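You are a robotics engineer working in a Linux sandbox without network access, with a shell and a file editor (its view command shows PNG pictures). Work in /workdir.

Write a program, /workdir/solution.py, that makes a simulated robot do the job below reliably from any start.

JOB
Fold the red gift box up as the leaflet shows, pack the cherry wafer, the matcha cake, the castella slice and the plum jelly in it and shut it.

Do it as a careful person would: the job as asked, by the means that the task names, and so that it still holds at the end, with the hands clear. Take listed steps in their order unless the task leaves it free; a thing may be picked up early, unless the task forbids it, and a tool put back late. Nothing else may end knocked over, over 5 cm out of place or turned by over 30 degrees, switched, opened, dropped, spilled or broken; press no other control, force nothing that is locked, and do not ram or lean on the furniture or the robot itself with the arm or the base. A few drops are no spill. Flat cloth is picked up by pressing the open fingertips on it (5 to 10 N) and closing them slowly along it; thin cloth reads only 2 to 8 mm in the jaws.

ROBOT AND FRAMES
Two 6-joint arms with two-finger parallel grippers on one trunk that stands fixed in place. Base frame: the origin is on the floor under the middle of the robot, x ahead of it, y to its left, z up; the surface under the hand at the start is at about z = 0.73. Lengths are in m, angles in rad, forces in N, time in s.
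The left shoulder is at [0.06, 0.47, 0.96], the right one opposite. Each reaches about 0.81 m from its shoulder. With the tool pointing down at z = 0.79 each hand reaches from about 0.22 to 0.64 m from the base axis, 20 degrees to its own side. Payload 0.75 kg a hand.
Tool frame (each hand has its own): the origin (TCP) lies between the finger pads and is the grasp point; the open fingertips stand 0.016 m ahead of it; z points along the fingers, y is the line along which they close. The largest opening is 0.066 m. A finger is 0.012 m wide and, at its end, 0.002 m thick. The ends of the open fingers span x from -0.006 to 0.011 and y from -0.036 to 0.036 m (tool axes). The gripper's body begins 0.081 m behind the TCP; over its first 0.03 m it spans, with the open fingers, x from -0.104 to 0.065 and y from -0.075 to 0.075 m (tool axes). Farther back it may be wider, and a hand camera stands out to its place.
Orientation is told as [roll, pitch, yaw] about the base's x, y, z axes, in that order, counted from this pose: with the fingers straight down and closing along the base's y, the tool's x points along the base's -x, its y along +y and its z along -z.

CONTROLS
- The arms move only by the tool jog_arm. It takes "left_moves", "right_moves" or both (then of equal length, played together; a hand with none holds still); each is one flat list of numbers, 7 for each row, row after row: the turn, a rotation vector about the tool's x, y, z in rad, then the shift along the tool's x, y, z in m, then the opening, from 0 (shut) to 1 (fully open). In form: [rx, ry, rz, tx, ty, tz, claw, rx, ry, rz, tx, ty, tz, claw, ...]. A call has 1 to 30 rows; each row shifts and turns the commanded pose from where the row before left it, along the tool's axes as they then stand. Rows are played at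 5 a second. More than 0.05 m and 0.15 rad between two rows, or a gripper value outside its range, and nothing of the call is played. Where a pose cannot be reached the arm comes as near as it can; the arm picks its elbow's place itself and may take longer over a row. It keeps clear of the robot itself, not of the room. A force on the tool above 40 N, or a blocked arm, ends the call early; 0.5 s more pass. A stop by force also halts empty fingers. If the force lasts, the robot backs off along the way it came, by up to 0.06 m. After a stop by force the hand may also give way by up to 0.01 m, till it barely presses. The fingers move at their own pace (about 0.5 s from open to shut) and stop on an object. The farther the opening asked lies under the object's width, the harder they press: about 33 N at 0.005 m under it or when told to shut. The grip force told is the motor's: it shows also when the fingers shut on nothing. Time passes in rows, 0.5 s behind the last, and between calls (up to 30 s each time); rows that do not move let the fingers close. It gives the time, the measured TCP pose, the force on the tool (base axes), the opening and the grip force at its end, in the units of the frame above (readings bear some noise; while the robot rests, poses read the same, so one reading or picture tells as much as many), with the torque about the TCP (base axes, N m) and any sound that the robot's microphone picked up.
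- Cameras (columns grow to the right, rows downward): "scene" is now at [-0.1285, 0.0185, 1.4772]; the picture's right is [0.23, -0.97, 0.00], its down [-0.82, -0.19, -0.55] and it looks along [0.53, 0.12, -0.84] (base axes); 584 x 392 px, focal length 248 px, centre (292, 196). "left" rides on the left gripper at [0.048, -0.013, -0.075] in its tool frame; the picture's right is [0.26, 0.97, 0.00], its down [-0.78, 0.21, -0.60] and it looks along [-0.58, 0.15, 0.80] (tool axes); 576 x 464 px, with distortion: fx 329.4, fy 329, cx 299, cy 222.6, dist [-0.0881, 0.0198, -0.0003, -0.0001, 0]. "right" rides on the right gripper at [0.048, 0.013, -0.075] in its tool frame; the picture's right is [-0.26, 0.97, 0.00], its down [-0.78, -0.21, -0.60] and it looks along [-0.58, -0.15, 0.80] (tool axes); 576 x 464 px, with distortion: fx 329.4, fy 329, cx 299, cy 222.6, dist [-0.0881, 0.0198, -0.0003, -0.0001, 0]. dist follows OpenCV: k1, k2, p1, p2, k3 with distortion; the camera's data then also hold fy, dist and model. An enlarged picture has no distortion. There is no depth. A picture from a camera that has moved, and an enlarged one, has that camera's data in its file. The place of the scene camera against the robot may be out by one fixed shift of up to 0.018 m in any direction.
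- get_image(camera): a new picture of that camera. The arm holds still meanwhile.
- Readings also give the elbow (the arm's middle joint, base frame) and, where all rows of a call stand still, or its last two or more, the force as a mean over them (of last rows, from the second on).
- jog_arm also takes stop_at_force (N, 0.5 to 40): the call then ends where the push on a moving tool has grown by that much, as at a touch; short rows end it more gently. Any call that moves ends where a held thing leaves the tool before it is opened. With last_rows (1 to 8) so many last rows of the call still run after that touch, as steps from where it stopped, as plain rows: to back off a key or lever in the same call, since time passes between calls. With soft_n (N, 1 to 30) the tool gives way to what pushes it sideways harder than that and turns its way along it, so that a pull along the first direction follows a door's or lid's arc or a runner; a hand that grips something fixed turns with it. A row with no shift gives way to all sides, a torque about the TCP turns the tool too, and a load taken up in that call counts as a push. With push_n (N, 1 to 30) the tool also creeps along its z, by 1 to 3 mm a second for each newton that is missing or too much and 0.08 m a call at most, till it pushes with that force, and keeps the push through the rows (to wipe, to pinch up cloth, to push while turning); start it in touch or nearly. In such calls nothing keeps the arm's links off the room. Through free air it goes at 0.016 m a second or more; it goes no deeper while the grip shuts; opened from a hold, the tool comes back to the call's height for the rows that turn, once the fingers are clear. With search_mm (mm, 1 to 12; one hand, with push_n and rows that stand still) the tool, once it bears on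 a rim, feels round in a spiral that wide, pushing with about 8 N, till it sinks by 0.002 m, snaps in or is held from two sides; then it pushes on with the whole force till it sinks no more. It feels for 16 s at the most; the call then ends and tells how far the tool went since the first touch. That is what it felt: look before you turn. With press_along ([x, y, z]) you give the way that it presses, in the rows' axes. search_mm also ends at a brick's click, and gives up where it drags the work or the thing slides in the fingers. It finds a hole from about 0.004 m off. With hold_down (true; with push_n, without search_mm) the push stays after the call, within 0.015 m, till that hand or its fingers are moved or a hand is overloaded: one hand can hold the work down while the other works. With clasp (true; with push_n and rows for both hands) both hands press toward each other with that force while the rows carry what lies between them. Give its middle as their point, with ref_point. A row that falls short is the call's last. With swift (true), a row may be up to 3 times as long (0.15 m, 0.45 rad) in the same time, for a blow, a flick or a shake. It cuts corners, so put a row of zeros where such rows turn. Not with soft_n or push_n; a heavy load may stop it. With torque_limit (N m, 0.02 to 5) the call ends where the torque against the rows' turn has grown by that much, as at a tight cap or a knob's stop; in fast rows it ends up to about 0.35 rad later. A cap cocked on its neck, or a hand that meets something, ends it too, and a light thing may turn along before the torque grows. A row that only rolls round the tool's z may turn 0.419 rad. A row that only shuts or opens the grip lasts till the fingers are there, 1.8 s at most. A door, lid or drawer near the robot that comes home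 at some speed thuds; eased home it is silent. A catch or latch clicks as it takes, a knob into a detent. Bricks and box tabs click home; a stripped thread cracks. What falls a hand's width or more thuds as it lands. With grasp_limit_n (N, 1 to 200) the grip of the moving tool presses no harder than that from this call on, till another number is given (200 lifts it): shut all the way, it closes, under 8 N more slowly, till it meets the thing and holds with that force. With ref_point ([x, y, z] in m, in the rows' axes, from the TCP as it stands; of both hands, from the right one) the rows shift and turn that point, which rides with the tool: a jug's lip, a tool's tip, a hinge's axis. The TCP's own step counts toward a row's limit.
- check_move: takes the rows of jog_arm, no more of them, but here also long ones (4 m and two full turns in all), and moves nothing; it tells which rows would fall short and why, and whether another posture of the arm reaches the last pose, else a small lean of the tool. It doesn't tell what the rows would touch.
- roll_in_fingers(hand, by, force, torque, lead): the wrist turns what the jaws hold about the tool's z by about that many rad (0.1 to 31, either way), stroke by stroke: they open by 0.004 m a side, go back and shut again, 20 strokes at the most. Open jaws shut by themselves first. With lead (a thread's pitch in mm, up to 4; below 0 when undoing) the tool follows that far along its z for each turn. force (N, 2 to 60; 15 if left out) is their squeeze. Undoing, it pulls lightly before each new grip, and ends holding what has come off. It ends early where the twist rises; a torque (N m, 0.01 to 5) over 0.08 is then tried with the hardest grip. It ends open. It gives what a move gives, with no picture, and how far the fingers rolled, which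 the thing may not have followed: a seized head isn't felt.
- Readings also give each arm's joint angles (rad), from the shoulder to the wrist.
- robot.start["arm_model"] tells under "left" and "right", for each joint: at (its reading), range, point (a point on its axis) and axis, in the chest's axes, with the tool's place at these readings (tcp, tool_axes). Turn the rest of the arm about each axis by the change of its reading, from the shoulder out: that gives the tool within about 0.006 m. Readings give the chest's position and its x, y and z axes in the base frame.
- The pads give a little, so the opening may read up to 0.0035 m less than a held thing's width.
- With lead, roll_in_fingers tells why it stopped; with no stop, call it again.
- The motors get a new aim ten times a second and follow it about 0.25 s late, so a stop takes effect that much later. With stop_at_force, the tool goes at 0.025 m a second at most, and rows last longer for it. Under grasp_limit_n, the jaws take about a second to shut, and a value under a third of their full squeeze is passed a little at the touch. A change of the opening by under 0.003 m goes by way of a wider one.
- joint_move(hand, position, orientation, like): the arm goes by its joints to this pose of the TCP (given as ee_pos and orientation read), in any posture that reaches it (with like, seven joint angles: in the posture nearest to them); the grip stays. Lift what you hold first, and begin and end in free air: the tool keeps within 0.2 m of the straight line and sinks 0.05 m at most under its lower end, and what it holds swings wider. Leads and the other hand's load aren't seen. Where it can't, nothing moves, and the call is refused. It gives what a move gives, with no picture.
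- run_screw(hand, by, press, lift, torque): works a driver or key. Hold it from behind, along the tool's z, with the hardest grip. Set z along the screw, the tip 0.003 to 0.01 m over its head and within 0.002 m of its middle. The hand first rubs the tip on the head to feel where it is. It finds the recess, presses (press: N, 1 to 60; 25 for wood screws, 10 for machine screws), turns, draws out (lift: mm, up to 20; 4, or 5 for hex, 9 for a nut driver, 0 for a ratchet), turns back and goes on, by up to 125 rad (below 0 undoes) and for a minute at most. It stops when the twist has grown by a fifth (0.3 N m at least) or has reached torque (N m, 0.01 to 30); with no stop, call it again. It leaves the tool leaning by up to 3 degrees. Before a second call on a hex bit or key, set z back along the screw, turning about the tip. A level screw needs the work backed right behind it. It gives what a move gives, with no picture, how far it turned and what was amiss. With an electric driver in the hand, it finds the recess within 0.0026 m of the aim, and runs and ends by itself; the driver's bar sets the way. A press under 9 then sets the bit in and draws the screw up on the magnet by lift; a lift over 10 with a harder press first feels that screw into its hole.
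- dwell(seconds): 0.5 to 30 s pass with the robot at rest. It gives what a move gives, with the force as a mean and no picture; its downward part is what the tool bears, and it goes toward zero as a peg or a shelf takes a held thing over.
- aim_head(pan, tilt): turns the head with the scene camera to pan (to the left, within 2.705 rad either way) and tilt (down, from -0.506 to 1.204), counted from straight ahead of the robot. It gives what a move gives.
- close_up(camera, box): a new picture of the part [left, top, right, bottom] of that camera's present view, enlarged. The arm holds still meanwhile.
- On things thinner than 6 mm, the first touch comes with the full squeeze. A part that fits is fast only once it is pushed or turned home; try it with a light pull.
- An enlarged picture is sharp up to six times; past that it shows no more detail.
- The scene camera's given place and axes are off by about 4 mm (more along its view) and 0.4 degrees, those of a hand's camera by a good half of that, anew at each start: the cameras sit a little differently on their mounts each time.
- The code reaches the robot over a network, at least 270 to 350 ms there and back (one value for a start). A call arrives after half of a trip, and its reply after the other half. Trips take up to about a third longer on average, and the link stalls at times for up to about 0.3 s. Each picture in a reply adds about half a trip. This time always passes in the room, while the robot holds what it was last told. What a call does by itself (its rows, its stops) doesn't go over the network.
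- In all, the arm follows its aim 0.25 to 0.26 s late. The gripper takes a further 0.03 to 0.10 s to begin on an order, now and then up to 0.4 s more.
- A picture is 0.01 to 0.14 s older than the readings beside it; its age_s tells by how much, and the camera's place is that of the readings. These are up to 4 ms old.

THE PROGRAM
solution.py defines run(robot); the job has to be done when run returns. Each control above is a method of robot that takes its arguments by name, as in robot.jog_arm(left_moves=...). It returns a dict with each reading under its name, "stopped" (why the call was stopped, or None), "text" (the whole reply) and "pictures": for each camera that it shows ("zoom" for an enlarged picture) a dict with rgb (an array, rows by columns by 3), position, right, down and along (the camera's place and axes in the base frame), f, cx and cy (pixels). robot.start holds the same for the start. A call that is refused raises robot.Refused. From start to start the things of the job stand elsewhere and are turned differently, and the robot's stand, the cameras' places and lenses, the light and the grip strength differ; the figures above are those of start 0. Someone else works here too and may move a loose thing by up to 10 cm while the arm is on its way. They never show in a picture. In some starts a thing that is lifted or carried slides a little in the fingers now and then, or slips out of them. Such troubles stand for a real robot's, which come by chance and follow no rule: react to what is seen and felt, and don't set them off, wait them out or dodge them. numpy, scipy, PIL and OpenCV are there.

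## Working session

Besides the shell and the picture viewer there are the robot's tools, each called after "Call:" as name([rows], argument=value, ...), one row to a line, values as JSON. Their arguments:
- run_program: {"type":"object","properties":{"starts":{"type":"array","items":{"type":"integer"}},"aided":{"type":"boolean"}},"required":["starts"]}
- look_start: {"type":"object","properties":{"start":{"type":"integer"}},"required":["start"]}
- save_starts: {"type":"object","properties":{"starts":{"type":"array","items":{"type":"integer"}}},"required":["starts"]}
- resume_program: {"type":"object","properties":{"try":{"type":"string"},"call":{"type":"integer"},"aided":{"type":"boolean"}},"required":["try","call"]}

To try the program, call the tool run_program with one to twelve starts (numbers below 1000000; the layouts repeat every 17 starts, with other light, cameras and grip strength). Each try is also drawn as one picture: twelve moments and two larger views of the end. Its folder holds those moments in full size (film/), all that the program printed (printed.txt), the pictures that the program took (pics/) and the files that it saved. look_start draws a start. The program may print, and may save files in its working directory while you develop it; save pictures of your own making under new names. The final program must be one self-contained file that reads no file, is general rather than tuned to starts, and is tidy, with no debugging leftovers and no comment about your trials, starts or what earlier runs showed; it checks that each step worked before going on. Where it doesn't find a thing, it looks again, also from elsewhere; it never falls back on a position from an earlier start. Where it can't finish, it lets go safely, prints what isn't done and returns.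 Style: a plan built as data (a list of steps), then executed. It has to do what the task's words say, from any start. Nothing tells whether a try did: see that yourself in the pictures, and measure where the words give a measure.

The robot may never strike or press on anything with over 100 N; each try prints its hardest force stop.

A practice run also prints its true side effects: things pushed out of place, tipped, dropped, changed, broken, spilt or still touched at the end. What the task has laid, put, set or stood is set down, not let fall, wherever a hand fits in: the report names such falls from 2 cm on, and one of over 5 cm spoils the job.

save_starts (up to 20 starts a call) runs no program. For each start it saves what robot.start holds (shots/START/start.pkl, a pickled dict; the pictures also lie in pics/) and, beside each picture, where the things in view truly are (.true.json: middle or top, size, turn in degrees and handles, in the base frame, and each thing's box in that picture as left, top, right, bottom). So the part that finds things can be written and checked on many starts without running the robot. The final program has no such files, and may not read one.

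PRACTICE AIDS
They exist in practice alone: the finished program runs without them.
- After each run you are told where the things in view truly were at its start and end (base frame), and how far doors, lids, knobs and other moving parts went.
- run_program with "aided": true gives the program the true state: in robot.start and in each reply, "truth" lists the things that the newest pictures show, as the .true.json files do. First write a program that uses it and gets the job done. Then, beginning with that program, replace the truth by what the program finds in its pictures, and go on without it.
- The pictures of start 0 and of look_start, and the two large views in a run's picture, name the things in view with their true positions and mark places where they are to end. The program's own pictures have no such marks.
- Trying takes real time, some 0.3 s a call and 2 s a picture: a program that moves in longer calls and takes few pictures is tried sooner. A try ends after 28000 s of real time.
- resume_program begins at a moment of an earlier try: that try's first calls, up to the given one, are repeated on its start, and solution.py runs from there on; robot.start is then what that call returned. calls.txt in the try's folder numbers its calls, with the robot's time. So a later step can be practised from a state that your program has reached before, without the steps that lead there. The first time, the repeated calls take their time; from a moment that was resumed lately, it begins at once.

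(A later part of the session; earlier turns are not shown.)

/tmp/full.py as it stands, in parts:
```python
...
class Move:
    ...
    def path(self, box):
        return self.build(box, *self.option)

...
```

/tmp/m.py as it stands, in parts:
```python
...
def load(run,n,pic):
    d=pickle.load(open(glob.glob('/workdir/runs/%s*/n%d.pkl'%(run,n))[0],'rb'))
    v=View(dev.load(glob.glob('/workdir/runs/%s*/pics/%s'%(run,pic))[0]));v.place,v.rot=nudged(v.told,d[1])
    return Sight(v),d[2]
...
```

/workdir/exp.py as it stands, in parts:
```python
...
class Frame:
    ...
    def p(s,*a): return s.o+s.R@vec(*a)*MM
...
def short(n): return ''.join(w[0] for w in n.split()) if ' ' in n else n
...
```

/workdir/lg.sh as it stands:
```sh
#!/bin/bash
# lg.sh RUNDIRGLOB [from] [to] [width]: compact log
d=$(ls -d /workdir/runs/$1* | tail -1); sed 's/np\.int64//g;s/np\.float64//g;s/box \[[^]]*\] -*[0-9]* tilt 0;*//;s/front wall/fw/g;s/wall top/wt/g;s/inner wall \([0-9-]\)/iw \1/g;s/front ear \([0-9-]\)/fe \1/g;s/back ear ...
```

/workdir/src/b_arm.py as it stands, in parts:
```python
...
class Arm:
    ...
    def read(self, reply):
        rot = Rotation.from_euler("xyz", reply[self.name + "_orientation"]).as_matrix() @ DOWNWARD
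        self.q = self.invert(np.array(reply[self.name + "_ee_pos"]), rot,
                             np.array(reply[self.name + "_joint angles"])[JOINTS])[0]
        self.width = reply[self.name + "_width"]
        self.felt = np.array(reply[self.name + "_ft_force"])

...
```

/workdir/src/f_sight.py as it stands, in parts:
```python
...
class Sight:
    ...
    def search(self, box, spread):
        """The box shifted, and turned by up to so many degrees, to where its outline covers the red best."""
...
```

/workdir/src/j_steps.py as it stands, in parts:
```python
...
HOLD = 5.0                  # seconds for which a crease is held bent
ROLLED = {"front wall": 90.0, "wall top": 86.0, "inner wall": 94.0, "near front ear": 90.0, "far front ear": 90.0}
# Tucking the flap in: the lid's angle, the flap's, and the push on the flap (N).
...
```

```bash
cd /workdir; cat src/g_ways.py src/k_pack.py src/e_robot.py
```

```text
from f_sight import *  # DEV
# ------------------------------------------------- the ways of the fingers

WIDTH = {"side": 48.3, "wing": 40.3, "flap": 40.7, "wall": 46.7}     # mm, from a panel's crease to its free edge
STEM = {"front wall": 54.8, "back wall": 154.3}                     # mm by which further panels lengthen it
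SPAN = 183.2                                                        # mm between the sides' creases
DEPTH = 18                                                          # mm of a panel that the jaws take
FORK = 62                                                           # mm between the fingers astride the lid's crease
SCOOP = 48                                                          # degrees at which the jaws take a lying panel


class Crease:
    """A crease that lies on the table, as one hand works on it.

    Places are in mm: inward from the crease, along it from the spot worked at, and up from the table."""

    def __init__(self, box, name, hand, spot=0.0, along=1, lean=30):
        _, point, out, _ = PANELS[name]
        run = np.abs(vec(out[1], out[0], 0))
        self.name, self.hand, self.lean = name, hand, lean
        self.origin = box.point(*(vec(*point, 0) + spot * run))
        self.basis = box.basis @ np.stack([-vec(*out, 0), along * run, UP], 1)
        self.width = WIDTH[name.split()[-1]]
        self.stem = STEM.get(name, 0.0)

    def axes(self, x, z):
        x, z = self.basis @ x, self.basis @ z
        return np.stack([x, np.cross(z, x), z], 1)

    def upright(self, angle):
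        """Tool axes in the plane of the panel when it stands at this angle."""
        out, along = vec(-cosd(angle), 0, sind(angle)), vec(0, 1, 0)
        return self.axes(-along * cosd(self.lean) - out * sind(self.lean),
                         along * sind(self.lean) - out * cosd(self.lean))

    def way(self, inward, up, rot, gap=0.0, finger=0, along=0.0, push=0.0, down=0.0, speed=0.06, x=TIP[0]):
        """A waypoint for the end of the outer finger (-1), the inner one (1) or their middle (0); gap in mm."""
        sense = finger * np.sign(rot[:, 1] @ self.basis[:, 0])
        return Way(self.origin + self.basis @ vec(inward, along, up) * MM, rot, gap * MM,
                   self.basis @ vec(push, 0, -down), speed, vec(x, sense * gap * MM / 2, TIP[2]))

    def heave(self, top, push=5.0):
        """The outer fingertip presses on a flat side's edge and so swings the blank up about the other side's crease."""
        def way(out, up, angle=0.0, push=0.0, down=0.0, speed=0.03):
            x, radius = unit((0.12, -1, -0.05)), SPAN + self.width + out       # the corner that leads is the lower one
            rot = self.axes(x, unit(np.cross(x, vec(-cosd(10 - angle / 2), 0, -sind(10 - angle / 2)))))
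            return self.way(SPAN - radius * cosd(angle), up + radius * sind(angle), rot, 66, -1,
                            push=push * cosd(angle), down=down + push * sind(angle), speed=speed, x=8.5 * MM)

        return [way(6, 40, speed=0.2), way(6, 8, speed=0.1), way(6, 0), way(6, 0, down=3), way(0, 0, push=push, down=3),
                way(0, 0, push=push, down=1.5), way(0, 0, push=push), way(0, 1, 3, push, -1)] + [
                    way(0, 1, a, push, -1, 0.06) for a in np.linspace(10, top, 5)]

    def slip_under(self, angle=0.0, depth=9.0, low=8.0):
        """The open jaws come down before the edge of a panel that is off the table, and pass round it."""
        edge, rot = -self.stem - self.width * cosd(angle), self.upright(SCOOP)
        low += 5 * abs(rot[2, 0])               # the finger's lower corner is to clear the table
        return [self.way(edge - 20, 70, rot, 66, -1, speed=0.2), self.way(edge - 14, low + 5, rot, 66, -1, speed=0.1),
                self.way(edge + depth, low, rot, 66, -1, speed=0.04)]

    def scoop(self):
        """With the outer finger under its edge, the jaws shut on a flat panel and so bend it up."""
        under = self.slip_under()[-1]
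        return [under, under.but(gap=0.016), self.holding(25, 0).but(rot=under.rot, speed=0.02),
                self.holding(SCOOP, 20).but(speed=0.03)]

    def lift(self, angle):
        """The outer finger carries the edge of a bent panel up along its arc, and the jaws shut on it."""
        return [self.way(11 * cosd(SCOOP) - self.width * cosd(a), self.width * sind(a) - 11 * sind(SCOOP),
                         self.upright(SCOOP), gap, -1, speed=0.04)
                for a, gap in zip(np.linspace(angle + 5, SCOOP - 3, 4), (66, 50, 34, 18))
                ] + [self.holding(SCOOP).but(speed=0.03)]

    def holding(self, angle, stem=None, gap=0.0):
        """The jaws on the last panel, which stands at this angle; the panels before it at the angle `stem`."""
        stem, r = angle if stem is None else stem, self.width - DEPTH
        return self.way(-self.stem * cosd(stem) - r * cosd(angle), 1.5 + self.stem * sind(stem) + r * sind(angle),
                        self.upright(angle), gap, speed=0.08)

    def bend(self, start, end):
        return [self.holding(a) for a in np.linspace(start, end, int(abs(end - start) / 12) + 2)]

    def flatten(self, start, top):
        """The open jaws come down astride a standing panel, and the outer finger lays it over."""
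        def way(a, off=0.0, up=0.0, load=0.0):
            tool, r = np.clip(a, 70, 100), self.width - 11
            edge = max(tool - a, 0) / 20        # until the panel leans inward, the finger bears on its edge
            a -= 6 * min(edge, 1)
            return self.way(-r * cosd(a) - 1.5 * sind(a) - off, 1.5 + r * sind(a) - 1.5 * cosd(a) + up,
                            self.upright(tool), 40, -1, push=load * sind(a), down=-load * cosd(a), speed=0.05)

        return [way(start, 14, 30).but(speed=0.15), way(start, 14)] + [
            way(a, load=1.5) for a in np.linspace(start, top, int((top - start) / 12) + 2)]

    def angle_under(self, point, rot):
        """The angle of a panel on which the finger's end at this point presses."""
        inward, up = (self.basis.T @ (point - self.origin))[::2] / MM
        return np.degrees(np.arctan2(up - 3 - 5 * abs(rot[2, 0]), -inward))

    def roll(self, bent):
        """The inner finger rolls the inner wall over; towards the end the outer one backs the front wall.

        If the inner wall is bent already, the outer finger brings the front wall up instead."""
        def way(front, top, inner, lean, gap):
            a = np.cumsum((front, top, inner))
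            inward = -cosd(a) @ (48.3, 6.5, 32) - 1.5 * sind(a[2])
            up = 1.5 + sind(a) @ (48.3, 6.5, 32) - 1.5 * cosd(a[2])
            return self.way(inward, up, self.upright(90 - lean), gap, 1, speed=0.04)

        def backing(inward, up, lean, gap, speed=0.03):
            return self.way(inward, up, self.upright(90 - lean), gap, -1, speed=speed)

        if bent:
            ways = [backing(-65, 70, 40, 66, 0.2), backing(-45, 25, 40, 66, 0.1)] + [
                backing(*row) for row in ((-22, 27, 40, 66), (-4, 35, 35, 60), (-1.5, 34, 20, 52), (-1.5, 32, 8, 46))]
        else:
            ways = [backing(-85, 100, 45, 0, 0.2), backing(-75, 68, 45, 0, 0.1)] + [way(*row) for row in (
                (62, 0, 0, 45, 0), (76, 2, 2, 45, 0), (89, 8, 8, 45, 0), (90, 22, 18, 38, 20), (90, 40, 22, 28, 46),
                (90, 58, 24, 20, 52), (90, 72, 30, 12, 52), (90, 86, 32, 4, 46))]
        return ways + [backing(-1.5, 29, 0, 32), backing(-1.5, 29, 0, 24)]

    def work_down(self):
        """The jaws open and shut on their way down the doubled front wall."""
        return [self.way(-1.5, up, self.upright(90), gap, -1, speed=0.03)
                for gap, up in ((33, 27), (33, 21), (18, 21), (25, 20), (25, 13))]

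    def squeeze(self):
        """The jaws, low on the doubled front wall, rock it while they shut, so that its tabs pass over the floor."""
        return [self.way(-1.5, 10, self.upright(96), 26, -1, speed=0.03)] + [
            self.way(4, 10, self.upright(a), speed=0.03) for a in (96, 96, 96, 93, 90, 87, 84, 84, 87, 90, 90, 90, 90)]

    def on_lid(self, wall, lid, far, tool, gap=0.0, off=0.0, load=0.0, finger=-1):
        """The outer fingertip on the lid's outside, `far` mm from its crease, with both creases at these angles."""
        a, off = wall + lid, off + 1.5
        return self.way(-47.8 * cosd(wall) - far * cosd(a) - off * sind(a),
                        1.5 + 47.8 * sind(wall) + far * sind(a) - off * cosd(a), self.upright(tool), gap, finger,
                        push=load * sind(a), down=-load * cosd(a), speed=0.08)

    def raise_lid(self):
        """The open jaws pass round the flap and the lid's end, and the outer finger carries the lid up."""
        _, before, under = self.slip_under()
        rows = ((6, 4, 143, 48), (14, 8, 138, 48), (24, 12, 128, 48), (36, 15, 118, 48), (48, 16, 112, 52),
                (60, 16, 110, 60), (72, 16, 110, 66), (82, 16, 110, 70), (90, 18, 110, 72))
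        return [before.but(self.basis @ vec(-55, 0, 55) * MM), before, under] + [self.on_lid(*row, 66) for row in rows]

    def shut_lid(self, wall, lid):
        """The upper finger pushes the lid over; in the end the lower one backs the back wall."""
        rows = ((wall, lid, 66, 25, 30), (wall, lid, 66, 25, 0), (wall / 2 + 45, lid / 2 + 6, 63, 25, 0),
                (90, max(lid, 14), 60, 28, 0), (90, max(lid, 30), 58, 36, 0), (90, max(lid, 45), 56, 44, 0))
        return [self.on_lid(*row[:4], FORK, row[4], 0.0 if row[4] else 1.5, 1) for row in rows] + [self.astride(60)]

    def astride(self, lid, load=1.5):
        """One fingertip on the lid and one behind the back wall."""
        behind = np.array([-2.0, 40.0])
        along, out = vec(-cosd(90 + lid), sind(90 + lid)), vec(-sind(90 + lid), -cosd(90 + lid))
        start = vec(0, 49.3) + 1.5 * out - behind
        far = -start @ along + np.sqrt(FORK ** 2 - (start @ out) ** 2)
        return self.on_lid(90, lid, far, np.degrees(np.arctan2(*(start + far * along))), FORK, 0, load, 1)

    def on_flap(self, lid, flap, off=0.0, load=0.0):
        """Shut jaws, coming from the front, on the outside of the flap."""
        a, b = 90 + lid, 90 + lid + flap
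        off += 3.0
        return self.way(-153.2 * cosd(a) - 27 * cosd(b) - off * sind(b),
                        49.3 + 153.2 * sind(a) + 27 * sind(b) - off * cosd(b),
                        self.upright(142), push=load * sind(b), down=-load * cosd(b), speed=0.04)


def ear_ways(box, name, facing, start, end):
    """The jaws, from above on an ear, turn it from one angle to another."""
    _, (u, v), _, _ = PANELS[name]
    return [box.bent({name: a}).pinch(name, (np.sign(u) * 121, v + np.sign(v) * 42), (-u, 0), facing)
            for a in np.linspace(start, end, int(abs(end - start) / 15) + 2)]


def topping(box, u, across, back, facing):
    """Shut fingertips on the doubled front wall, the hand leaning out across the box and back towards the lid."""
    z = -box.basis @ vec(np.sign(u) * np.tan(np.radians(across)), np.tan(np.radians(back)), 1)
    return [Way(box.point(u, -77, 54), axes(z, facing * box.basis[:, 0]), speed=0.03)]


def pressing(box, u, v, lean, heading):
    """Fingertips on the card, leaning towards a heading (degrees from the box's u axis)."""
    towards = box.basis @ vec(cosd(heading), sind(heading), 0)
    return [Way(box.point(u, v, 5), axes(towards * sind(lean) - UP * cosd(lean), np.cross(UP, towards)), 0.03,
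                speed=0.03)]
from j_steps import *  # DEV
# ----------------------------------------------------------------- packing

GRIP = 12                   # N with which a sweet is held
PAD = 6 * MM                # the fingers end this high over the foot of a sweet that they hold
MARGIN = 10 * MM            # by which a carried sweet clears what it passes
SEEN = 0.42                 # score from which a sweet counts as seen
PUTS = ((0, 180), (0, -20, 20))     # the hand's turn and its lean (degrees) as it puts a sweet down


def sweet_way(name, foot, yaw, lean):
    """The open jaws across the width of a sweet that stands at this point."""
    across = vec(np.cos(yaw), np.sin(yaw), 0)
    along = np.cross(UP, across)
    rot = axes(along * sind(lean) - UP * cosd(lean), across)
    return Way(foot + PAD * UP + 6 * MM * sind(lean) * along, rot, min(SWEETS[name].width * MM + 0.018, JAW))


def slot(box, name):
    """Where a sweet's foot is to be in the box."""
    sweet = SWEETS[name]
    return box.point(sweet.u, 64 - sweet.length / 2 if sweet.hand == box.lid_hand else sweet.length / 2 - 59, 3)


def putting(box, name, spin, lean):
    return sweet_way(name, slot(box, name), box.side * box.place[2] + np.radians(spin), lean)


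class Packer(Folder):
    """The steps that put the sweets into the box."""

    nudges = 0

    def look_closely(self, name, point):
        return spot_sweet(self.close_up(point + vec((0.06, 0.06, 0.02), (-0.06, -0.06, 0))), name, point)

    def find_sweet(self, name):
        """The scene camera looks for a sweet; failing that, each hand's camera, from its rest and over the table."""
        guesses = sweet_guesses(self.picture("scene"), name, self.room.outline)
        find = best_find(self.look_closely(name, guess) for guess in guesses)
        for hand, y in product(HANDS, (0.43, 0.15)):
            if find.score > SEEN:
                return find
            self.hands.swing(hand, [self.rest_way(hand).but(p=vec(0.32, SIDE[hand] * y, 0.96))])
            view = self.picture(hand)
            find = best_find(spot_sweet(view, name, guess) for guess in sweet_guesses(view, name, self.room.outline))
            self.rest(hand)
        if find.score > SEEN:
            return find
        raise Trouble("the %s is not to be seen" % name)

    def packed(self, name):
        """Whether a sweet is seen lying at its place in the box."""
        find = self.look_closely(name, slot(self.box, name))
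        print('  packed?', name, round(find.score, 2), np.round(self.box.basis.T @ (find.foot - slot(self.box, name)) * 1e3))  # DEV
        return find.score > 0.55 and np.linalg.norm(find.foot - slot(self.box, name)) < 0.014

    def clearance(self, points):
        """How far points on the table are from the card that stands up."""
        rim = self.box.rim(16)
        return cdist(np.array(points)[:, :2], rim[rim[:, 2] > TABLE + 0.015, :2]).min(1)

    def carriage(self, name, find, take, put, lean):
        """The path that takes a sweet from where it stands to its place in the box, no higher than it must."""
        pick, place = sweet_way(name, find.foot, find.yaw + np.radians(take), lean), putting(self.box, name, put, lean)
        ways, rim = [pick.towards(place, s) for s in np.linspace(0, 1, 15)], self.box.rim(16)
        near = cdist([way.p[:2] for way in ways], rim[:, :2]) < 0.045 + np.linalg.norm(place.p - pick.p) / 14
        tops = np.maximum.accumulate(np.where(near, rim[:, 2], FOOT + TALL).max(1))
        return [pick.but(0.07 * UP), pick] + [
            way.but(p=vec(*way.p[:2], top + MARGIN + PAD), gap=0.0) for way, top in zip(ways, tops)] + [
                place.but(0.015 * UP, gap=0.0, speed=0.1), place.but(gap=0.0, speed=0.03)]

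    def pack(self, name):
        sweet, find = SWEETS[name], self.find_sweet(name)
        hand, step = HANDS[int(find.foot[1] < 0)], 90 if sweet.width == sweet.length else 180
        arm = self.hands[hand]

        def cost(option):
            path = self.carriage(name, find, *option)
            spin = np.linalg.norm(turn_of(path[0].rot @ path[-1].rot.T))
            fingers = [path[1].p + side * path[1].gap / 2 * path[1].rot[:, 1] for side in BOTH]
            return (arm.postures(*poses(path))[1].min() + abs(option[2]) / 60 + excess(spin, 0.5, 3.0)
                    + excess(self.clearance(fingers).min(), 0.025, 0.012))

        self.stage((Move(hand, lambda box, *option: [putting(box, name, *option)], *PUTS),))
        option = min(product(range(0, 360, step), *PUTS), key=cost)
        path = self.carriage(name, find, *option)
        self.approach(hand, path)
        for _ in range(3):
            self.hands.move({hand: path[0]})
            near = spot_sweet(self.picture(hand), name, find.foot)
            print('  sweet', name, option, round(cost(option), 1), round(find.score, 2), round(near.score, 2), np.round((near.foot - find.foot) * 1e3), round(np.degrees(wrap(near.yaw - find.yaw, np.radians(step)))))  # DEV
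            if near.score < SEEN:
                raise Trouble("the %s is not where it was" % name)
            shift = np.linalg.norm(near.foot - find.foot)
            find = near._replace(yaw=find.yaw + wrap(near.yaw - find.yaw, np.radians(step)))
            path = self.carriage(name, find, *option)
            if shift < 0.008:
                break
        try:
            if self.grasp(hand, path[1], sweet.width * MM):
                for leg in (path[2:-2], path[-2:]):
                    self.hands.move({hand: leg}, carrying=True)
                    self.st('leg', hand)  # DEV
                    if abs(arm.width - sweet.width * MM) > 5 * MM:
                        raise Trouble("the %s slipped in the %s hand" % (name, hand))
                return
        finally:
            self.set_down(hand, path[1], path[-1])
        self.nudge(hand, path[1])
        raise Trouble("the %s lay so that the jaws could not take it" % name)

    def sink(self, hand, goal):
        """Lower a hand to a waypoint in short steps, stopping where something bars its way; tells if it got there."""
        arm = self.hands[hand]
        for height in (0.045, 0.032, 0.02, 0.01, 0.0):
            self.hands.move({hand: goal.but(height * UP, speed=0.06)})
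            if arm.tip()[0][2] > arm.way.p[2] + 5 * MM:
                return False
        return True

    def grasp(self, hand, pick, width):
        """Take a sweet; tells whether the jaws hold it across its width."""
        arm = self.hands[hand]
        self.hands.move({hand: pick.but(0.07 * UP)})
        if not self.sink(hand, pick.but(2 * MM * UP)):
            return False
        self.hands.move({hand: [arm.way.but(gap=0.0)] * 3}, grasp_limit_n=GRIP)
        self.st('grip', hand)  # DEV
        return abs(arm.width - width) < 5 * MM

    def nudge(self, hand, pick):
        """The fingertips come down on a sweet that is tilted or hemmed in, and draw it towards free room."""
        self.nudges += 1
        ways = [0.035 * side * unit(pick.rot[:, axis] * (1, 1, 0)) for axis in (1, 0) for side in BOTH]
        room = np.minimum(self.clearance([pick.p + shift for shift in ways]), 0.06)
        shift = ways[np.argmax(room + 0.01 * (np.arange(4) == self.nudges % 4))]
        top = pick.but((TALL - PAD - 8 * MM) * UP, gap=0.012)
        self.hands.move({hand: top.but(0.06 * UP)})
        self.sink(hand, top)
        way = self.hands[hand].way
        self.hands.move({hand: way.but(shift, speed=0.04)})
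        self.st('nudged', hand)  # DEV

    def set_down(self, hand, *places):
        """Open the jaws; what they still hold high up is first taken to the nearest of some places."""
        arm = self.hands[hand]
        goal = min(places, key=lambda way: np.linalg.norm(way.p - arm.way.p)).but(gap=0.0, speed=0.05)
        if arm.way.gap < 0.01 and arm.width > 0.015 and arm.way.p[2] > goal.p[2] + 0.015:
            self.hands.move({hand: [goal.but(p=vec(*goal.p[:2], arm.way.p[2])), goal]})
        free = arm.way.but(gap=min(max(arm.width, 0.02) + 0.01, JAW))
        self.hands.move({hand: [free] * 4 + [free.but(p=vec(*free.p[:2], CLEAR - 0.03), speed=0.1)]}, grasp_limit_n=200)
from d_calibrate import *  # DEV
# ------------------------------------------------------ looking and moving

GAZES = ((0.0, 0.93), (0.0, 0.8), (0.3, 0.93), (-0.3, 0.93))       # pan and tilt of the head


class Bench:
    """The robot at its table: calibrated hands and cameras."""

    def __init__(self, robot):
        self.robot = robot
        self.hands = Hands(robot)
        self.scene_error = np.zeros(6)
        self.scene = None
        for name in HANDS:
            self.hands[name].read_camera(*View(robot.start["pictures"][name]).told)

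    def picture(self, camera):
        reply = self.robot.get_image(camera=camera)
        view = View(reply["pictures"][camera])
        if camera == "scene":
            view.place, view.rot = nudged(view.told, self.scene_error)
            self.scene = view
        else:
            arm = self.hands[camera]
            arm.read_camera(*view.told)
            view.place, view.rot = hand_camera(arm, arm.q, view.told)
            view.hidden = finger_mask(view, arm)
        return view

    def close_up(self, points, margin=8):
        """An enlarged scene picture that shows these points."""
        pixels = self.scene.project(points)
        low, high = pixels.min(0) - margin, pixels.max(0) + margin
        size = self.scene.size * np.clip(((high - low) / self.scene.size).max(), 1 / 6, 1)
        corner = np.clip((low + high - size) / 2, 0, self.scene.size - size)
        reply = self.robot.close_up(camera="scene", box=[int(a) for a in (*corner, *(corner + size))])
        view = View(reply["pictures"]["zoom"])
        view.place, view.rot = nudged(view.told, self.scene_error)
        return view

    def rest_way(self, name):
        arm = self.hands[name]
        p = vec(0.30, 0.43 * arm.side, 0.96)
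        return Way(p, DOWNWARD, JAW, speed=0.24)

    def park(self, names=HANDS):
        paths = {}
        for name in names:
            way = self.hands[name].way
            lifted = way.but(p=vec(*way.p[:2], max(way.p[2], 0.88)), force=np.zeros(3), speed=0.2)
            paths[name] = [lifted, self.rest_way(name)]
        self.hands.move(paths)

    def find_blank(self):
        """The flat blank's place, with the enlarged picture that showed it and the camera's pose against it."""
        for pan, tilt in GAZES:
            self.robot.aim_head(pan=pan, tilt=tilt)
            place = rough_blank(self.picture("scene"))
            if place is None:
                continue
            view = self.close_up(laid(place, BLANK))
            place = fit_blank(view, lambda x: ((view.place, view.rot), x), place, vec(0.05, 0.05, 0.2),
                              (20, 12, 8, 5))[0]
            shot = measure_pose(view, (view.place, view.rot), place, False)
            if shot:
                return shot
        raise Trouble("the flat box is not to be seen")

    def look_round(self, name, place):
        """Pictures of the blank from one hand in many postures; its errors are fitted as they come."""
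        arm, shots = self.hands[name], []
        middle = laid(place, vec(0, 0.06))
        for out, sideways, roll, dx, dy in LOOKS:
            aim = middle + vec(dx, arm.side * dy, 0)
            rot = leaning(arm, aim, out, sideways, roll)
            p = aim - rot @ vec(-0.055, 0, 0.12)
            way = Way(vec(p[0], p[1], max(p[2], 0.84)), rot, JAW, speed=0.2)
            while np.linalg.norm(way.p - 0.21 * rot[:, 2] - arm.shoulder) > 0.56:
                way = way.but(0.02 * unit((arm.shoulder - way.p) * (1, 1, 0)))
            self.hands.move({name: [way, way]})
            view = self.picture(name)
            shot = measure_pose(view, (view.place, view.rot), place, True)
            if shot:
                shots.append(dict(shot, q=arm.q))
                arm.error = solve(lambda e: self.arm_residual(arm, shots, e, place), arm.error, 1e-5, 2)[0]
        return shots

    @staticmethod
    def arm_residual(arm, shots, error, place):
        return np.concatenate([pose_residual(s, hand_camera(arm, s["q"], s["view"].told, error), place)
                               for s in shots] + [error / ERROR_SPREAD])

    def calibrate(self):
        """Fit the errors of both arms and all cameras, using the flat blank as the target; gives its place."""
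        self.scene_error = np.zeros(6)
        for name in HANDS:
            self.hands[name].error = np.zeros(17)
            self.hands.jump(name, self.rest_way(name))
        scene, shots = self.find_blank(), {}
        place, view = scene["place"], scene["view"]
        for name in HANDS:
            shots[name] = self.look_round(name, place)
            self.park([name])
        if np.abs((self.find_blank()["place"] - place) * (1, 1, 0.2)).max() > 1.5 * MM:
            raise Trouble("the box was moved while the hands looked at it")
        if min(map(len, shots.values())) < 4:
            raise Trouble("a hand's camera saw too little of the box")
        arms = [self.hands[name] for name in HANDS]
        fingers = [finger_residual(arm, shots[arm.name]) for arm in arms]

        def residual(x):
            parts = [pose_residual(scene, nudged(view.told, x[3:9]), x[:3]), x[3:9] / np.repeat((0.012, 0.006), 3)]
            for arm, finger, error in zip(arms, fingers, x[9:].reshape(2, -1)):
                gaps = finger(error)
                parts += [self.arm_residual(arm, shots[arm.name], error, x[:3]), gaps / (1 + gaps ** 2) ** 0.25]
            return np.concatenate(parts)

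        x = solve(residual, np.r_[place, self.scene_error, arms[0].error, arms[1].error], 1e-5, 5)[0]
        print('calib', np.round(x[:3], 4), 'scene', np.round(x[3:9] * 1e3, 1), 'chi', np.sum(residual(x) ** 2), len(residual(x)), 'shots', [len(a) for a in shots.values()])  # DEV
        self.scene_error = x[3:9]
        for arm, error in zip(arms, x[9:].reshape(2, -1)):
            arm.error = error
            arm.way = Way(*arm.tip(), arm.way.gap)
        return x[:3]
```

```bash
cd /workdir; for s in 19 21 22 24 25 26 28 31; do echo "=== $s"; sed 's/np\.int64//g;s/box \[[^]]*\] -*[0-9]* tilt 0;*//;s/front wall/fw/g;s/wall top/wt/g;s/inner wall \([0-9-]\)/iw \1/g;s/[LR]\(front\|back\) ear [0-9.]*;*//g;s/[LR]side [0-9.]*;*//g;s/  */ /g' runs/079_start$s/log.txt | awk '/^== roll/{p=1} /^== stand the near wing/{p=0} p' | grep -v '^LOC\|place\|slide' | cut -c1-150; done
```

```text
=== 19
== roll the inner wall over 805 #277 iw 7.9 
 staged 0.1 [(25, 1, -30), (-65, 10, 30, -1)]
rolled 859 #292 r lag [1.3 0.5 7.5] w25.5 wt 98.2; iw 33.5; fw 90.5; 
FAULT stopped in row 6 (right hand): the held thing left the tool; the commanded pose is now the measured one
FAULT stopped in row 1 (right hand): the held thing left the tool; the commanded pose is now the measured one
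squeezed 867 #296 r lag [ 4.9 2. 14. ] w10.4 iw 106.3; fw 90.5; wt 68.8; 
pressed 882 #301 r lag [ 4.9 3.8 13.4] w8.4 l lag [-4.2 -2.1 2.1] w0.0 iw 108.7; fw 90.5; wt 71.4; 
pressed 885 #303 r lag [ 4.9 4.1 13.4] w8.5 l lag [-5.9 -2.8 1.7] w0.0 iw 108.3; fw 90.5; wt 71.9; 
pressed 888 #305 r lag [ 4.8 4.3 13.4] w8.5 l lag [-6.5 -2.6 1.8] w0.0 iw 108.1; fw 90.5; wt 72.1; 
opened 892 #307 r lag [ 3.8 5.1 10.6] w15.7 l lag [-7.2 -1.4 -0.3] w0.0 iw 100.8; fw 90.5; wt 78.1; 
=== 21
== roll the inner wall over 1012 #336 iw 9.2 
 staged 0.0 [(25, 1, -30), (-65, 25, 0, 1)]
rolled 1066 #351 r lag [ 0.5 1.5 10.9] w24.9 wt 97.4; iw 29.1; fw 90.6; 
FAULT stopped in row 6 (right hand): the held thing left the tool; the commanded pose is now the measured one
squeezed 1074 #354 r lag [ 3.7 3.6 16.6] w8.4 wt 78; iw 102.4; fw 89.8; 
pressed 1085 #359 r lag [ 3.2 5.8 15.9] w8.9 l lag [-3. 0.4 -1.6] w0.3 wt 82.7; iw 97.8; fw 90.5; heard: click, click 
opened 1090 #361 r lag [ 3.4 5.9 11.4] w17.0 l lag [-3.4 0.4 -1.6] w0.3 iw 96.1; fw 90.5; wt 83; 
=== 22
== roll the inner wall over 764 #267 iw 1.7 
 staged 0.1 [(25, 1, 0), (-65, 40, 30, -1)]
rolled 814 #282 r lag [ 4.2 0.5 11.8] w26.7 wt 73.5; iw 48.1; fw 90.3; 
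squeezed 821 #284 r lag [ 4.9 -1. 8.6] w9.9 iw 107.2; fw 89.7; wt 70; 
pressed 838 #290 r lag [ 5.4 -0. 7.4] w8.5 l lag [-1.7 4.2 -1.1] w0.0 iw 99.6; fw 89.7; wt 80.9; heard: click, click 
opened 842 #292 r lag [2.9 3. 6.1] w15.8 l lag [-2. 4.2 -2. ] w0.0 iw 92.1; fw 89.4; wt 87.1; 
=== 24
== roll the inner wall over 920 #324 iw 8.2; wt 1.6; fw 45.7 
 staged 1.1 [(25, 1, -30), (-65, 10, 30, -1)]
FAULT stopped in row 28 (left hand): the held thing left the tool; the commanded pose is now the measured one
rolled 946 #331 l lag [ 6.3 -0.4 10.8] w28.0 wt 50.9; iw 84.8; fw 87.3; 
squeezed 953 #333 l lag [ 8.8 0.5 11.8] w7.9 iw 119.4; fw 90.5; wt 60.1; 
pressed 965 #338 l lag [ 8.6 1.3 11.6] w9.0 r lag [-1. 5.7 -2.7] w0.0 iw 118.6; fw 90.5; wt 60.8; 
pressed 968 #340 l lag [ 8.6 1.6 11.1] w9.1 r lag [-1.3 8.7 -5.7] w0.0 iw 112; fw 90.3; wt 67.9; 
pressed 970 #342 l lag [ 6.4 3.9 10.5] w9.2 r lag [ -3.9 24.7 -33. ] w0.0 iw 108.5; fw 89.9; wt 71.6; 
opened 975 #344 l lag [ 3.8 5.2 11.1] w16.9 r lag [ -5.8 27.7 -38.4] w0.0 iw 108.7; fw 89.3; wt 57.9; 
Could not yet roll the inner wall over: the pictures don't show it done.
== roll the inner wall over 992 #354 wt 39.4; iw 70.8; 
 staged 1.3 [(25, 1, -30), (-65, 10, 30, -1)]
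rolled 1016 #360 l lag [ 3.8 -1.1 4. ] w23.6 wt 53.5; iw 96.6; fw 88.1; 
squeezed 1023 #362 l lag [0.6 0.3 0.4] w8.0 fw 90.5; iw 118.4; wt 61.1; 
pressed 1035 #367 l lag [ 0.6 0.3 -0.3] w9.0 r lag [-1.5 3.6 -2.3] w0.1 fw 90.5; iw 109.2; wt 70.8; 
pressed 1038 #369 l lag [ 0.8 0.4 -0.7] w9.1 r lag [-1.9 7.8 -5.5] w0.1 fw 90.4; iw 100.9; wt 79.6; heard: click, click 
opened 1042 #371 l lag [1. 1.1 1.9] w15.5 r lag [-2. 7.8 -5.5] w0.1 fw 90.4; iw 99.3; wt 79.7; 
=== 25
== roll the inner wall over 816 #285 iw 3.8; fw 46.5; 
 staged 0.2 [(25, 1, -30), (-65, 25, 30, -1)]
FAULT stopped in row 28 (left hand): the held thing left the tool; the commanded pose is now the measured one
rolled 866 #301 l lag [ 4.1 1.2 11.9] w21.9 wt 40.3; iw 99.7; fw 90.5; 
FAULT stopped in row 6 (left hand): the held thing left the tool; the commanded pose is now the measured one
squeezed 873 #304 l lag [4.7 2.9 8.4] w8.2 iw 119.9; fw 90.5; wt 59.5; 
pressed 885 #309 l lag [4.5 3.6 8.3] w8.5 r lag [-1.9 5.2 -0.2] w0.2 iw 118.7; fw 90.5; wt 60.8; 
pressed 888 #311 l lag [4.5 3.9 7.9] w9.2 r lag [-2.2 5.8 -0.6] w0.2 iw 114.5; fw 90.5; wt 65.3; 
pressed 891 #313 l lag [4.4 4.2 7.2] w9.3 r lag [-2.7 7.9 -2.1] w0.2 iw 106.7; fw 90.5; wt 73.5; 
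opened 896 #315 l lag [3.9 5.1 7.8] w15.4 r lag [-2.8 8.5 -3. ] w0.2 iw 99.3; fw 90.5; wt 79.7; heard: click, click 
=== 26
== roll the inner wall over 875 #302 back wall 1.6; iw 8.3 
 staged 0.1 [(25, 1, -30), (-65, 10, 30, 1)]
FAULT stopped in row 28 (left hand): the held thing left the tool; the commanded pose is now the measured one
rolled 927 #318 l lag [ 2.1 1.5 10.8] w24.7 wt 94.6; iw 37.8; fw 89.5; 
squeezed 934 #320 l lag [ 2.2 6. 15.5] w9.0 iw 108.1; fw 89.8; wt 69.8; back wall 2; 
pressed 948 #325 l lag [ 2. 6.9 14.2] w9.1 r lag [-5.5 -0.5 -0.5] w0.0 iw 100.5; fw 90.4; wt 79.9; back wall 1.8 heard: click, click 
opened 952 #327 l lag [ 1.9 6.6 11.5] w15.9 r lag [-5.7 -0.3 -0.5] w0.0 iw 99; fw 90.5; wt 80; back wall 1.8 
=== 28
== roll the inner wall over 799 #277 iw 6.5; fw 46.4 
 staged 0.1 [(25, 1, -30), (-65, 10, 30, 1)]
rolled 848 #292 l lag [ 0.8 2.7 11.9] w27.1 wt 97.8; iw 24.4; fw 90.4; 
squeezed 855 #294 l lag [0.4 1.9 9.3] w12.4 iw 101.5; fw 89.3; wt 71.7; 
squeezed 859 #295 l lag [-0.4 0.1 2.6] w8.6 fw 89.7; iw 103.1; wt 77.3; 
pressed 872 #300 l lag [-0.4 0.3 2.2] w9.1 r lag [ 0. 4.6 -3.2] w0.0 fw 90.4; iw 96.5; wt 84; heard: click, click 
opened 876 #302 l lag [-0.3 0.6 4.1] w15.9 r lag [-0.1 5. -4. ] w0.0 fw 90.5; iw 89.3; wt 89.8; 
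=== 31
== roll the inner wall over 885 #294 iw 9.2; fw 45.1 
 staged 0.1 [(25, 1, -30), (-65, 10, 30, -1)]
rolled 937 #309 r lag [4.4 1.7 8.4] w24.8 wt 94.8; iw 39.4; fw 88.5; 
squeezed 943 #311 r lag [1.9 1.9 3.4] w7.8 fw 89.9; iw 109.7; wt 70.5; 
pressed 956 #316 r lag [2.1 2. 1.5] w8.7 l lag [-1.5 6.2 -3.2] w0.1 fw 90.3; iw 95.2; wt 85.4; heard: click, click 
opened 961 #318 r lag [1.8 1.2 0.2] w15.9 l lag [-1.3 6.8 -4.1] w0.1 fw 90.5; iw 87.3; wt 91.8; 
```

```bash
cd /workdir; grep -n heard runs/079*/log.txt | sed 's/\(runs.079_start[0-9]*\).log.txt:\([0-9]*\):\(.\{25\}\).*heard/\1 \2 \3 heard/'; ./lg.sh 079_start19 96 104 200; ./lg.sh 079_start18 158 176 260;  ./lg.sh 079_start26 178 192 260
```

```text
runs/079_start18 87 pressed 863 #293  r lag [ heard: click, click  
runs/079_start20 94 pressed 884 #303  r lag [ heard: click, click  
runs/079_start21 114 pressed 1085 #359  r lag  heard: click, click  
runs/079_start22 87 pressed 838 #290  r lag [ heard: click, click  
runs/079_start24 118 pressed 1038 #369  l lag  heard: click, click  
runs/079_start25 101 opened 896 #315  l lag [3 heard: click, click  
runs/079_start26 100 pressed 948 #325  l lag [ heard: click, click  
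runs/079_start28 93 pressed 872 #300  l lag [ heard: click, click  
runs/079_start30 93 pressed 886 #303  l lag [ heard: click, click  
runs/079_start31 99 pressed 956 #316  r lag [ heard: click, click  
pressed 888 #305 r lag [ 4.8 4.3 13.4] w8.5 l lag [-6.5 -2.6 1.8] w0.0 Rfe 90; iw 108.1; fw 90.5; wt 72.1; Lfe 90; Lside 90; Rside 90.2; Rbe 86; Lbe 78.7 
opened 892 #307 r lag [ 3.8 5.1 10.6] w15.7 l lag [-7.2 -1.4 -0.3] w0.0 Rfe 90; iw 100.8; fw 90.5; wt 78.1; Lfe 90; Lside 90; Rside 90.2; Rbe 86; Lbe 78.7 
LOC [366. 6. -25.] mis 0.000 err [-0.8 0.2 0.2] wt 79+7 iw 100-6 ns 90+0 nbe 79+0
== stand the near wing up 910 #317 wt 79.3 
 staged 0.1 [('near side', 0, 1, 15), (20, 1, -40)]
tipped 930 #322 r lag [ 1.2 -0.8 -1.6] w1.8 box [0.362, 0.004, 0.737] -25 tilt 4; iw 99.6; wt 79.4 
scoop 937 #325 l lag [2.4 1.5 3.2] w2.0 Lwing 44.7; iw 99.6; wt 79.4 
free 961 #333 l lag [-2.4 -0.8 -1.5] w35.2 Lwing 62.5; Rbe 86 
LOC [369. 3. -25.] mis 0.000 err [-0.9 -0.3 -0. ] wt 79+7 iw 100-6 *nw 62-1
 staged 0.0 [(0, 0)]
 sweet plum jelly (0, 0, 0) 0.3 0.75 0.89 [-3. 1. 0.] -8
grip 1362 #496 r lag [-2.3 0.9 -1.7] w45.2 wt 93.7; iw 85.5; Lside 90.1 
leg 1366 #497 r lag [-1. 0.9 -1.4] w45.2 wt 93.7; iw 85.5; Lside 90.1 
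leg 1368 #498 r lag [-1.5 1. 0.7] w45.2 iw 85.5; wt 93.7; Lside 90.1 
LOC [352. -32. 5.] mis 0.004 err [-0.6 0.6 -0.2] wt 94-8 iw 86+8
 packed? plum jelly 0.69 [ 6. -2. 1.]
== raise the back wall 1377 #503 wt 93.7; iw 85.5 
 staged 0.0 [('far side', -30, -1, -30), (30, 1, 0)]
held 1409 #512 r lag [ 1.4 -5.5 -4.1] w1.8 l lag [ 5.6 5.2 -0.4] w65.1 iw 85.6; wt 93.6; Rbe 127.9; lid 86.7; Rwing 100.5; Lwing 100.9; back wall 30.4 
LOC [354. -38. 5.] mis 0.006 err [-0.5 0.5 0.2] wt 94-8 iw 86+8 *bw 11+3 *lid 43-2 flap 52-5 nw 98-8 fbe 86+1 fw 95+7
Could not yet raise the back wall: the pictures don't show it done.
== raise the back wall 1424 #519 lid flap 51.9; lid 42.7; Lwing 97.8; Rwing 95; wt 93.6; iw 85.6; back wall 10.8 
 staged 0.0 [('far side', -30, -1, -30), (30, 1, 0)]
held 1459 #528 r lag [ 2.9 -5.2 -2.3] w1.8 l lag [6.1 6.2 0. ] w65.2 lid flap 51.9; iw 85.7; wt 93.5; lid 83.2; Rwing 97.3; Rbe 126.2; Lwing 98.5; back wall 33.6 
LOC [357. -43. 6.] mis 0.003 err [-1.4 0.7 -0.1] wt 94-8 iw 86+8 *bw 13+1 *lid 43-1 flap 52-3 nw 98-3 fw 95+1
Could not yet raise the back wall: the pictures don't show it done.
== raise the back wall 1474 #535 lid flap 51.9; Lwing 97.8; wt 93.5; iw 85.7 
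 staged 0.0 [('far side', -30, -1, -15), (0, 1, 0)]
 staged 0.0 [(0, 20)]
 sweet plum jelly (270, 0, 0) 0.1 0.72 0.93 [-5. 3. 0.] 12
grip 1469 #546 r lag [-2.1 -0.4 -1.6] w45.7 lid flap 51.5; Lwing 96.1; wt 80.1 
leg 1473 #547 r lag [-1.5 1.3 -0.8] w45.7 wt 80.1; iw 98.9; Lwing 96.1 
leg 1475 #548 r lag [-2.5 1.1 0.1] w45.7 iw 98.9; wt 80.1; Lwing 96.1 
LOC [343. -17. 5.] mis 0.005 err [-0.1 0.6 -0.1] wt 80+6
 packed? plum jelly 0.72 [-4. 0. 1.]
== raise the back wall 1485 #553 lid flap 51.5; Lwing 96.1; wt 80.1; iw 98.9 
 staged 0.0 [('far side', -30, -1, -30), (-30, 1, -20)]
held 1515 #562 l lag [ 2.1 -6.5 -1. ] w1.5 r lag [2.5 2.5 0.8] w65.2 lid flap 51.1; iw 98.9; lid 80.4; wt 80.1; Lbe 120; Lwing 97.2; Rbe 119.1 
LOC [345. -23. 6.] mis 0.003 err [-0. 0.6 -0.1] wt 80+6 *bw 14-2 *lid 40+2 nbe 86-7
Could not yet raise the back wall: the pictures don't show it done.
== raise the back wall 1529 #569 lid flap 51; lid 39.5; Lwing 96.1; wt 80.1; iw 98.9; back wall 14.4 
 staged 0.0 [('far side', -30, -1, -30), (-30, 1, -20)]
held 1562 #578 l lag [ 2.4 -5.6 -1.8] w2.0 r lag [ 2.6 0.5 -0.2] w65.3 lid flap 51.8; lid 78.5; iw 98.9; wt 80.1; Lbe 119.8; Lwing 96.6; Rbe 118.6 
```

```bash
cd /workdir; for s in 18 19 20 21 22 25 26 30 31; do echo "=== $s"; sed 's/np\.int64//g;s/front wall/fw/g;s/wall top [0-9.]*;*//g;s/inner wall [0-9.]*;*//g;s/[LR]\(front\|back\) ear [0-9.]*;*//g;s/[LR]side [0-9.]*;*//g;s/[LR]lid wing [0-9.]*;*//g;s/  */ /g' runs/079_start$s/log.txt | awk '/^== raise/{p++} /^== shut/{p=0} p==1' | cut -c1-190; done
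```

```text
=== 18
== raise the back wall 1377 #503 box [0.356, -0.037, 0.731] 4 tilt 0; 
 staged 0.0 [('far side', -30, -1, -30), (30, 1, 0)]
held 1409 #512 r lag [ 1.4 -5.5 -4.1] w1.8 l lag [ 5.6 5.2 -0.4] w65.1 box [0.357, -0.043, 0.731] 5 tilt 0; lid 86.7; back wall 30.4 
LOC [354. -38. 5.] mis 0.006 err [-0.5 0.5 0.2] wt 94-8 iw 86+8 *bw 11+3 *lid 43-2 flap 52-5 nw 98-8 fbe 86+1 fw 95+7
Could not yet raise the back wall: the pictures don't show it done.
=== 19
== raise the back wall 1452 #533 box [0.378, -0.034, 0.731] 7 tilt 0; 
 staged 0.0 [('far side', -30, -1, -30), (0, 1, 0)]
held 1483 #542 r lag [ 2.3 -8.4 -1.4] w1.9 l lag [3. 0.3 0.3] w66.2 box [0.381, -0.04, 0.731] 8 tilt 0; lid 14.3; back wall 90.4 
LOC [385. -41. 8.] mis 0.002 err [-0.6 0.1 0. ] wt 80+6 iw 99-5 *bw 40-1 *lid 4+3
=== 20
== raise the back wall 1443 #534 box [0.38, -0.058, 0.731] 7 tilt 0; 
 staged 0.1 [('far side', -30, -1, -30), (-30, 1, 0)]
held 1474 #543 r lag [ 2. -5.8 -2.9] w2.0 l lag [ 1.2 0.4 -0.1] w64.9 box [0.382, -0.066, 0.731] 8 tilt 0; lid 13.8; back wall 89.9 
LOC [385. -63. 8.] mis 0.001 err [0.4 0.3 0.1] wt 94-8 iw 86+8 *bw 39+1 *lid 5-1
=== 21
== raise the back wall 1571 #563 box [0.385, -0.014, 0.731] 12 tilt 0; 
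 staged 0.0 [('near side', -30, -1, -30), (-30, 1, -20)]
held 1601 #572 r lag [ 1.6 -2.2 -0.6] w1.9 l lag [ 3.8 2.5 -2.3] w65.0 box [0.386, -0.016, 0.731] 12 tilt 0; lid 16.2; back wall 90.5 
LOC [387. -15. 12.] mis 0.002 err [-1.2 0.8 -0.1] *bw 38-2 *lid 3+3
=== 22
== raise the back wall 1560 #577 box [0.343, -0.032, 0.731] 5 tilt 0; 
 staged 0.0 [('far side', -30, -1, -15), (-30, 1, -20)]
held 1590 #586 r lag [ 0.6 -5.7 1.8] w1.7 l lag [2. 3.7 1.1] w64.2 box [0.344, -0.039, 0.731] 6 tilt 0; lid 12.7; back wall 90.5 
LOC [342. -40. 5.] mis 0.002 err [0.7 0.4 0.1] *bw 39-3 *lid 0+4 nbe 86-17
=== 25
== raise the back wall 1425 #547 box [0.34, 0.121, 0.731] 170 tilt 0; 
 place 2.0 -> 0.3 [ 0.36 -0.12 -25.002]
 slide ('far side', 40, 1, 15, 'left') 0.0
LOC [ 359. -121. -24.] mis 0.006 err [ 0.7 -0. 0.3] wt 79+7 iw 100-6
 staged 0.0 [('far side', -30, -1, 0), (-30, 1, 20)]
held 1481 #565 l lag [ 1.9 -3.9 -1.9] w1.8 r lag [ 2.3 3.2 -0.2] w64.8 box [0.36, 0.125, 0.731] -156 tilt 0; lid 15.2; back wall 90.5 
LOC [ 365. -126. -23.] mis 0.004 err [ 1.4 -9.5 0.1] wt 79+7 iw 100-6 *bw 55-24 *lid 3+10 ns 89-6 fs 89+6
=== 26
== raise the back wall 1485 #553 box [0.343, 0.019, 0.731] 175 tilt 0; lid flap 51.5; 
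 staged 0.0 [('far side', -30, -1, -30), (-30, 1, -20)]
held 1515 #562 l lag [ 2.1 -6.5 -1. ] w1.5 r lag [2.5 2.5 0.8] w65.2 box [0.345, 0.024, 0.731] 174 tilt 0; lid flap 51.1; lid 80.4; 
LOC [345. -23. 6.] mis 0.003 err [-0. 0.6 -0.1] wt 80+6 *bw 14-2 *lid 40+2 nbe 86-7
Could not yet raise the back wall: the pictures don't show it done.
=== 30
== raise the back wall 1510 #563 box [0.36, 0.061, 0.731] 176 tilt 0; 
 staged 0.1 [('far side', -30, -1, -30), (-30, 1, 0)]
held 1542 #572 l lag [ 0.2 -6.2 -0.4] w1.9 r lag [ 2.5 -0.7 1.7] w64.9 box [0.359, 0.067, 0.731] 175 tilt 0; lid 16.9; back wall 89 
LOC [360. -66. 5.] mis 0.002 err [ 0.9 -8.5 -0.6] wt 92-6 iw 87+7 *bw 52-15 *lid 6+2
=== 31
== raise the back wall 1497 #537 box [0.345, -0.04, 0.731] 6 tilt 0; lid flap 52.2; 
 staged 0.0 [('far side', -30, -1, -15), (30, 1, 0)]
held 1529 #546 r lag [ 5.8 -9.2 -0.4] w2.0 l lag [ 0.5 2. -1.5] w65.0 box [0.35, -0.046, 0.731] 7 tilt 0; lid flap 51.7; lid 14.4; back wall 90.5 
LOC [354. -45. 7.] mis 0.001 err [-0. 0.7 0. ] wt 92-6 iw 88+6 *bw 40-0 *lid 4+0
```

```bash
cd /workdir; cat > /tmp/ta.py <<'E'
import sys,re;sys.path.insert(0,'/workdir')
from exp import *
for d in sorted(glob.glob('/workdir/runs/%s*'%sys.argv[1])):
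    L=open(d+'/log.txt').read();m=re.search(r'== %s[^#]*#(\d+)'%sys.argv[2],L)
    if not m: continue
    n=int(m.group(1));vs=sorted(int(p.split('/v')[1][:-4]) for p in glob.glob(d+'/v*.pkl'))
    k=max(v for v in vs if v<=n);t=pickle.load(open(d+'/v%d.pkl'%k,'rb'))[3]
    print(d[-11:],n,' '.join('%s %.1f'%(short(a),b) for a,b in t.angles.items() if a!='floor'))
E
python3 /tmp/ta.py 079 'raise the back'; python3 /tmp/ta.py 078 'raise the back'; ls runs/079_start18/pics | tail -42 | tr '\n' ' '
```

```text
079_start18 503 fw 89.4 wt 93.7 iw 85.5 bw 0.6 lid -0.7 flap 52.4 ns 90.1 nfe 89.6 nbe 81.6 nw 97.6 fs 90.7 ffe 89.6 fbe 80.1 fw 95.0
079_start19 533 fw 89.5 wt 79.7 iw 99.3 bw 1.4 lid -0.6 flap 52.2 ns 90.6 nfe 89.6 nbe 85.6 nw 96.4 fs 89.8 ffe 89.6 fbe 85.7 fw 96.1
079_start20 534 fw 89.4 wt 93.6 iw 85.6 bw 1.9 lid -0.8 flap 52.0 ns 89.7 nfe 89.6 nbe 86.0 nw 97.7 fs 89.8 ffe 89.6 fbe 85.5 fw 97.4
079_start21 563 fw 89.4 wt 83.3 iw 95.7 bw 0.0 lid -0.0 flap 52.4 ns 91.5 nfe 89.6 nbe 85.3 nw 92.4 fs 91.0 ffe 89.6 fbe 85.6 fw 97.3
079_start22 577 fw 89.4 wt 87.0 iw 92.1 bw 2.2 lid -0.6 flap 51.8 ns 89.0 nfe 89.6 nbe 85.5 nw 98.5 fs 89.1 ffe 89.6 fbe 84.8 fw 97.5
079_start25 547 fw 89.5 wt 79.0 iw 100.0 bw 0.5 lid -0.7 flap 50.2 ns 88.7 nfe 89.6 nbe 85.2 nw 97.2 fs 88.7 ffe 89.6 fbe 82.9 fw 95.3
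079_start26 553 fw 89.5 wt 80.1 iw 98.9 bw 2.0 lid -0.5 flap 51.5 ns 90.2 nfe 89.6 nbe 79.7 nw 96.5 fs 88.7 ffe 89.6 fbe 85.3 fw 96.1
079_start30 563 fw 89.4 wt 92.4 iw 86.8 bw 1.0 lid -0.8 flap 51.6 ns 89.5 nfe 89.6 nbe 85.4 nw 95.0 fs 89.6 ffe 89.6 fbe 86.1 fw 96.5
079_start31 537 fw 89.4 wt 91.7 iw 87.5 bw 1.1 lid -0.8 flap 52.2 ns 91.1 nfe 89.6 nbe 85.7 nw 98.7 fs 89.4 ffe 89.6 fbe 85.6 fw 97.0
/078_start0 631 fw 89.4 wt 92.5 iw 86.6 bw 0.4 lid -0.5 flap 52.2 ns 89.5 nfe 89.6 nbe 86.4 nw 97.0 fs 89.9 ffe 89.6 fbe 84.7 fw 97.6
545_scene.json 545_scene.png 546_zoom.json 546_zoom.png 547_zoom.json 547_zoom.png 549_zoom.json 549_zoom.png 562_scene.json 562_scene.png 563_zoom.json 563_zoom.png 565_zoom.json 565_zoom.png 578_scene.json 578_scene.png 579_zoom.json 579_zoom.png 581_zoom.json 581_zoom.png 594_scene.json 594_scene.png 595_zoom.json 595_zoom.png 597_zoom.json 597_zoom.png 610_scene.json 610_scene.png 611_zoom.json 611_zoom.png 613_zoom.json 613_zoom.png 626_scene.json 626_scene.png 627_zoom.json 627_zoom.png 629_zoom.json 629_zoom.png 642_scene.json 642_scene.png 643_zoom.json 643_zoom.png 
```

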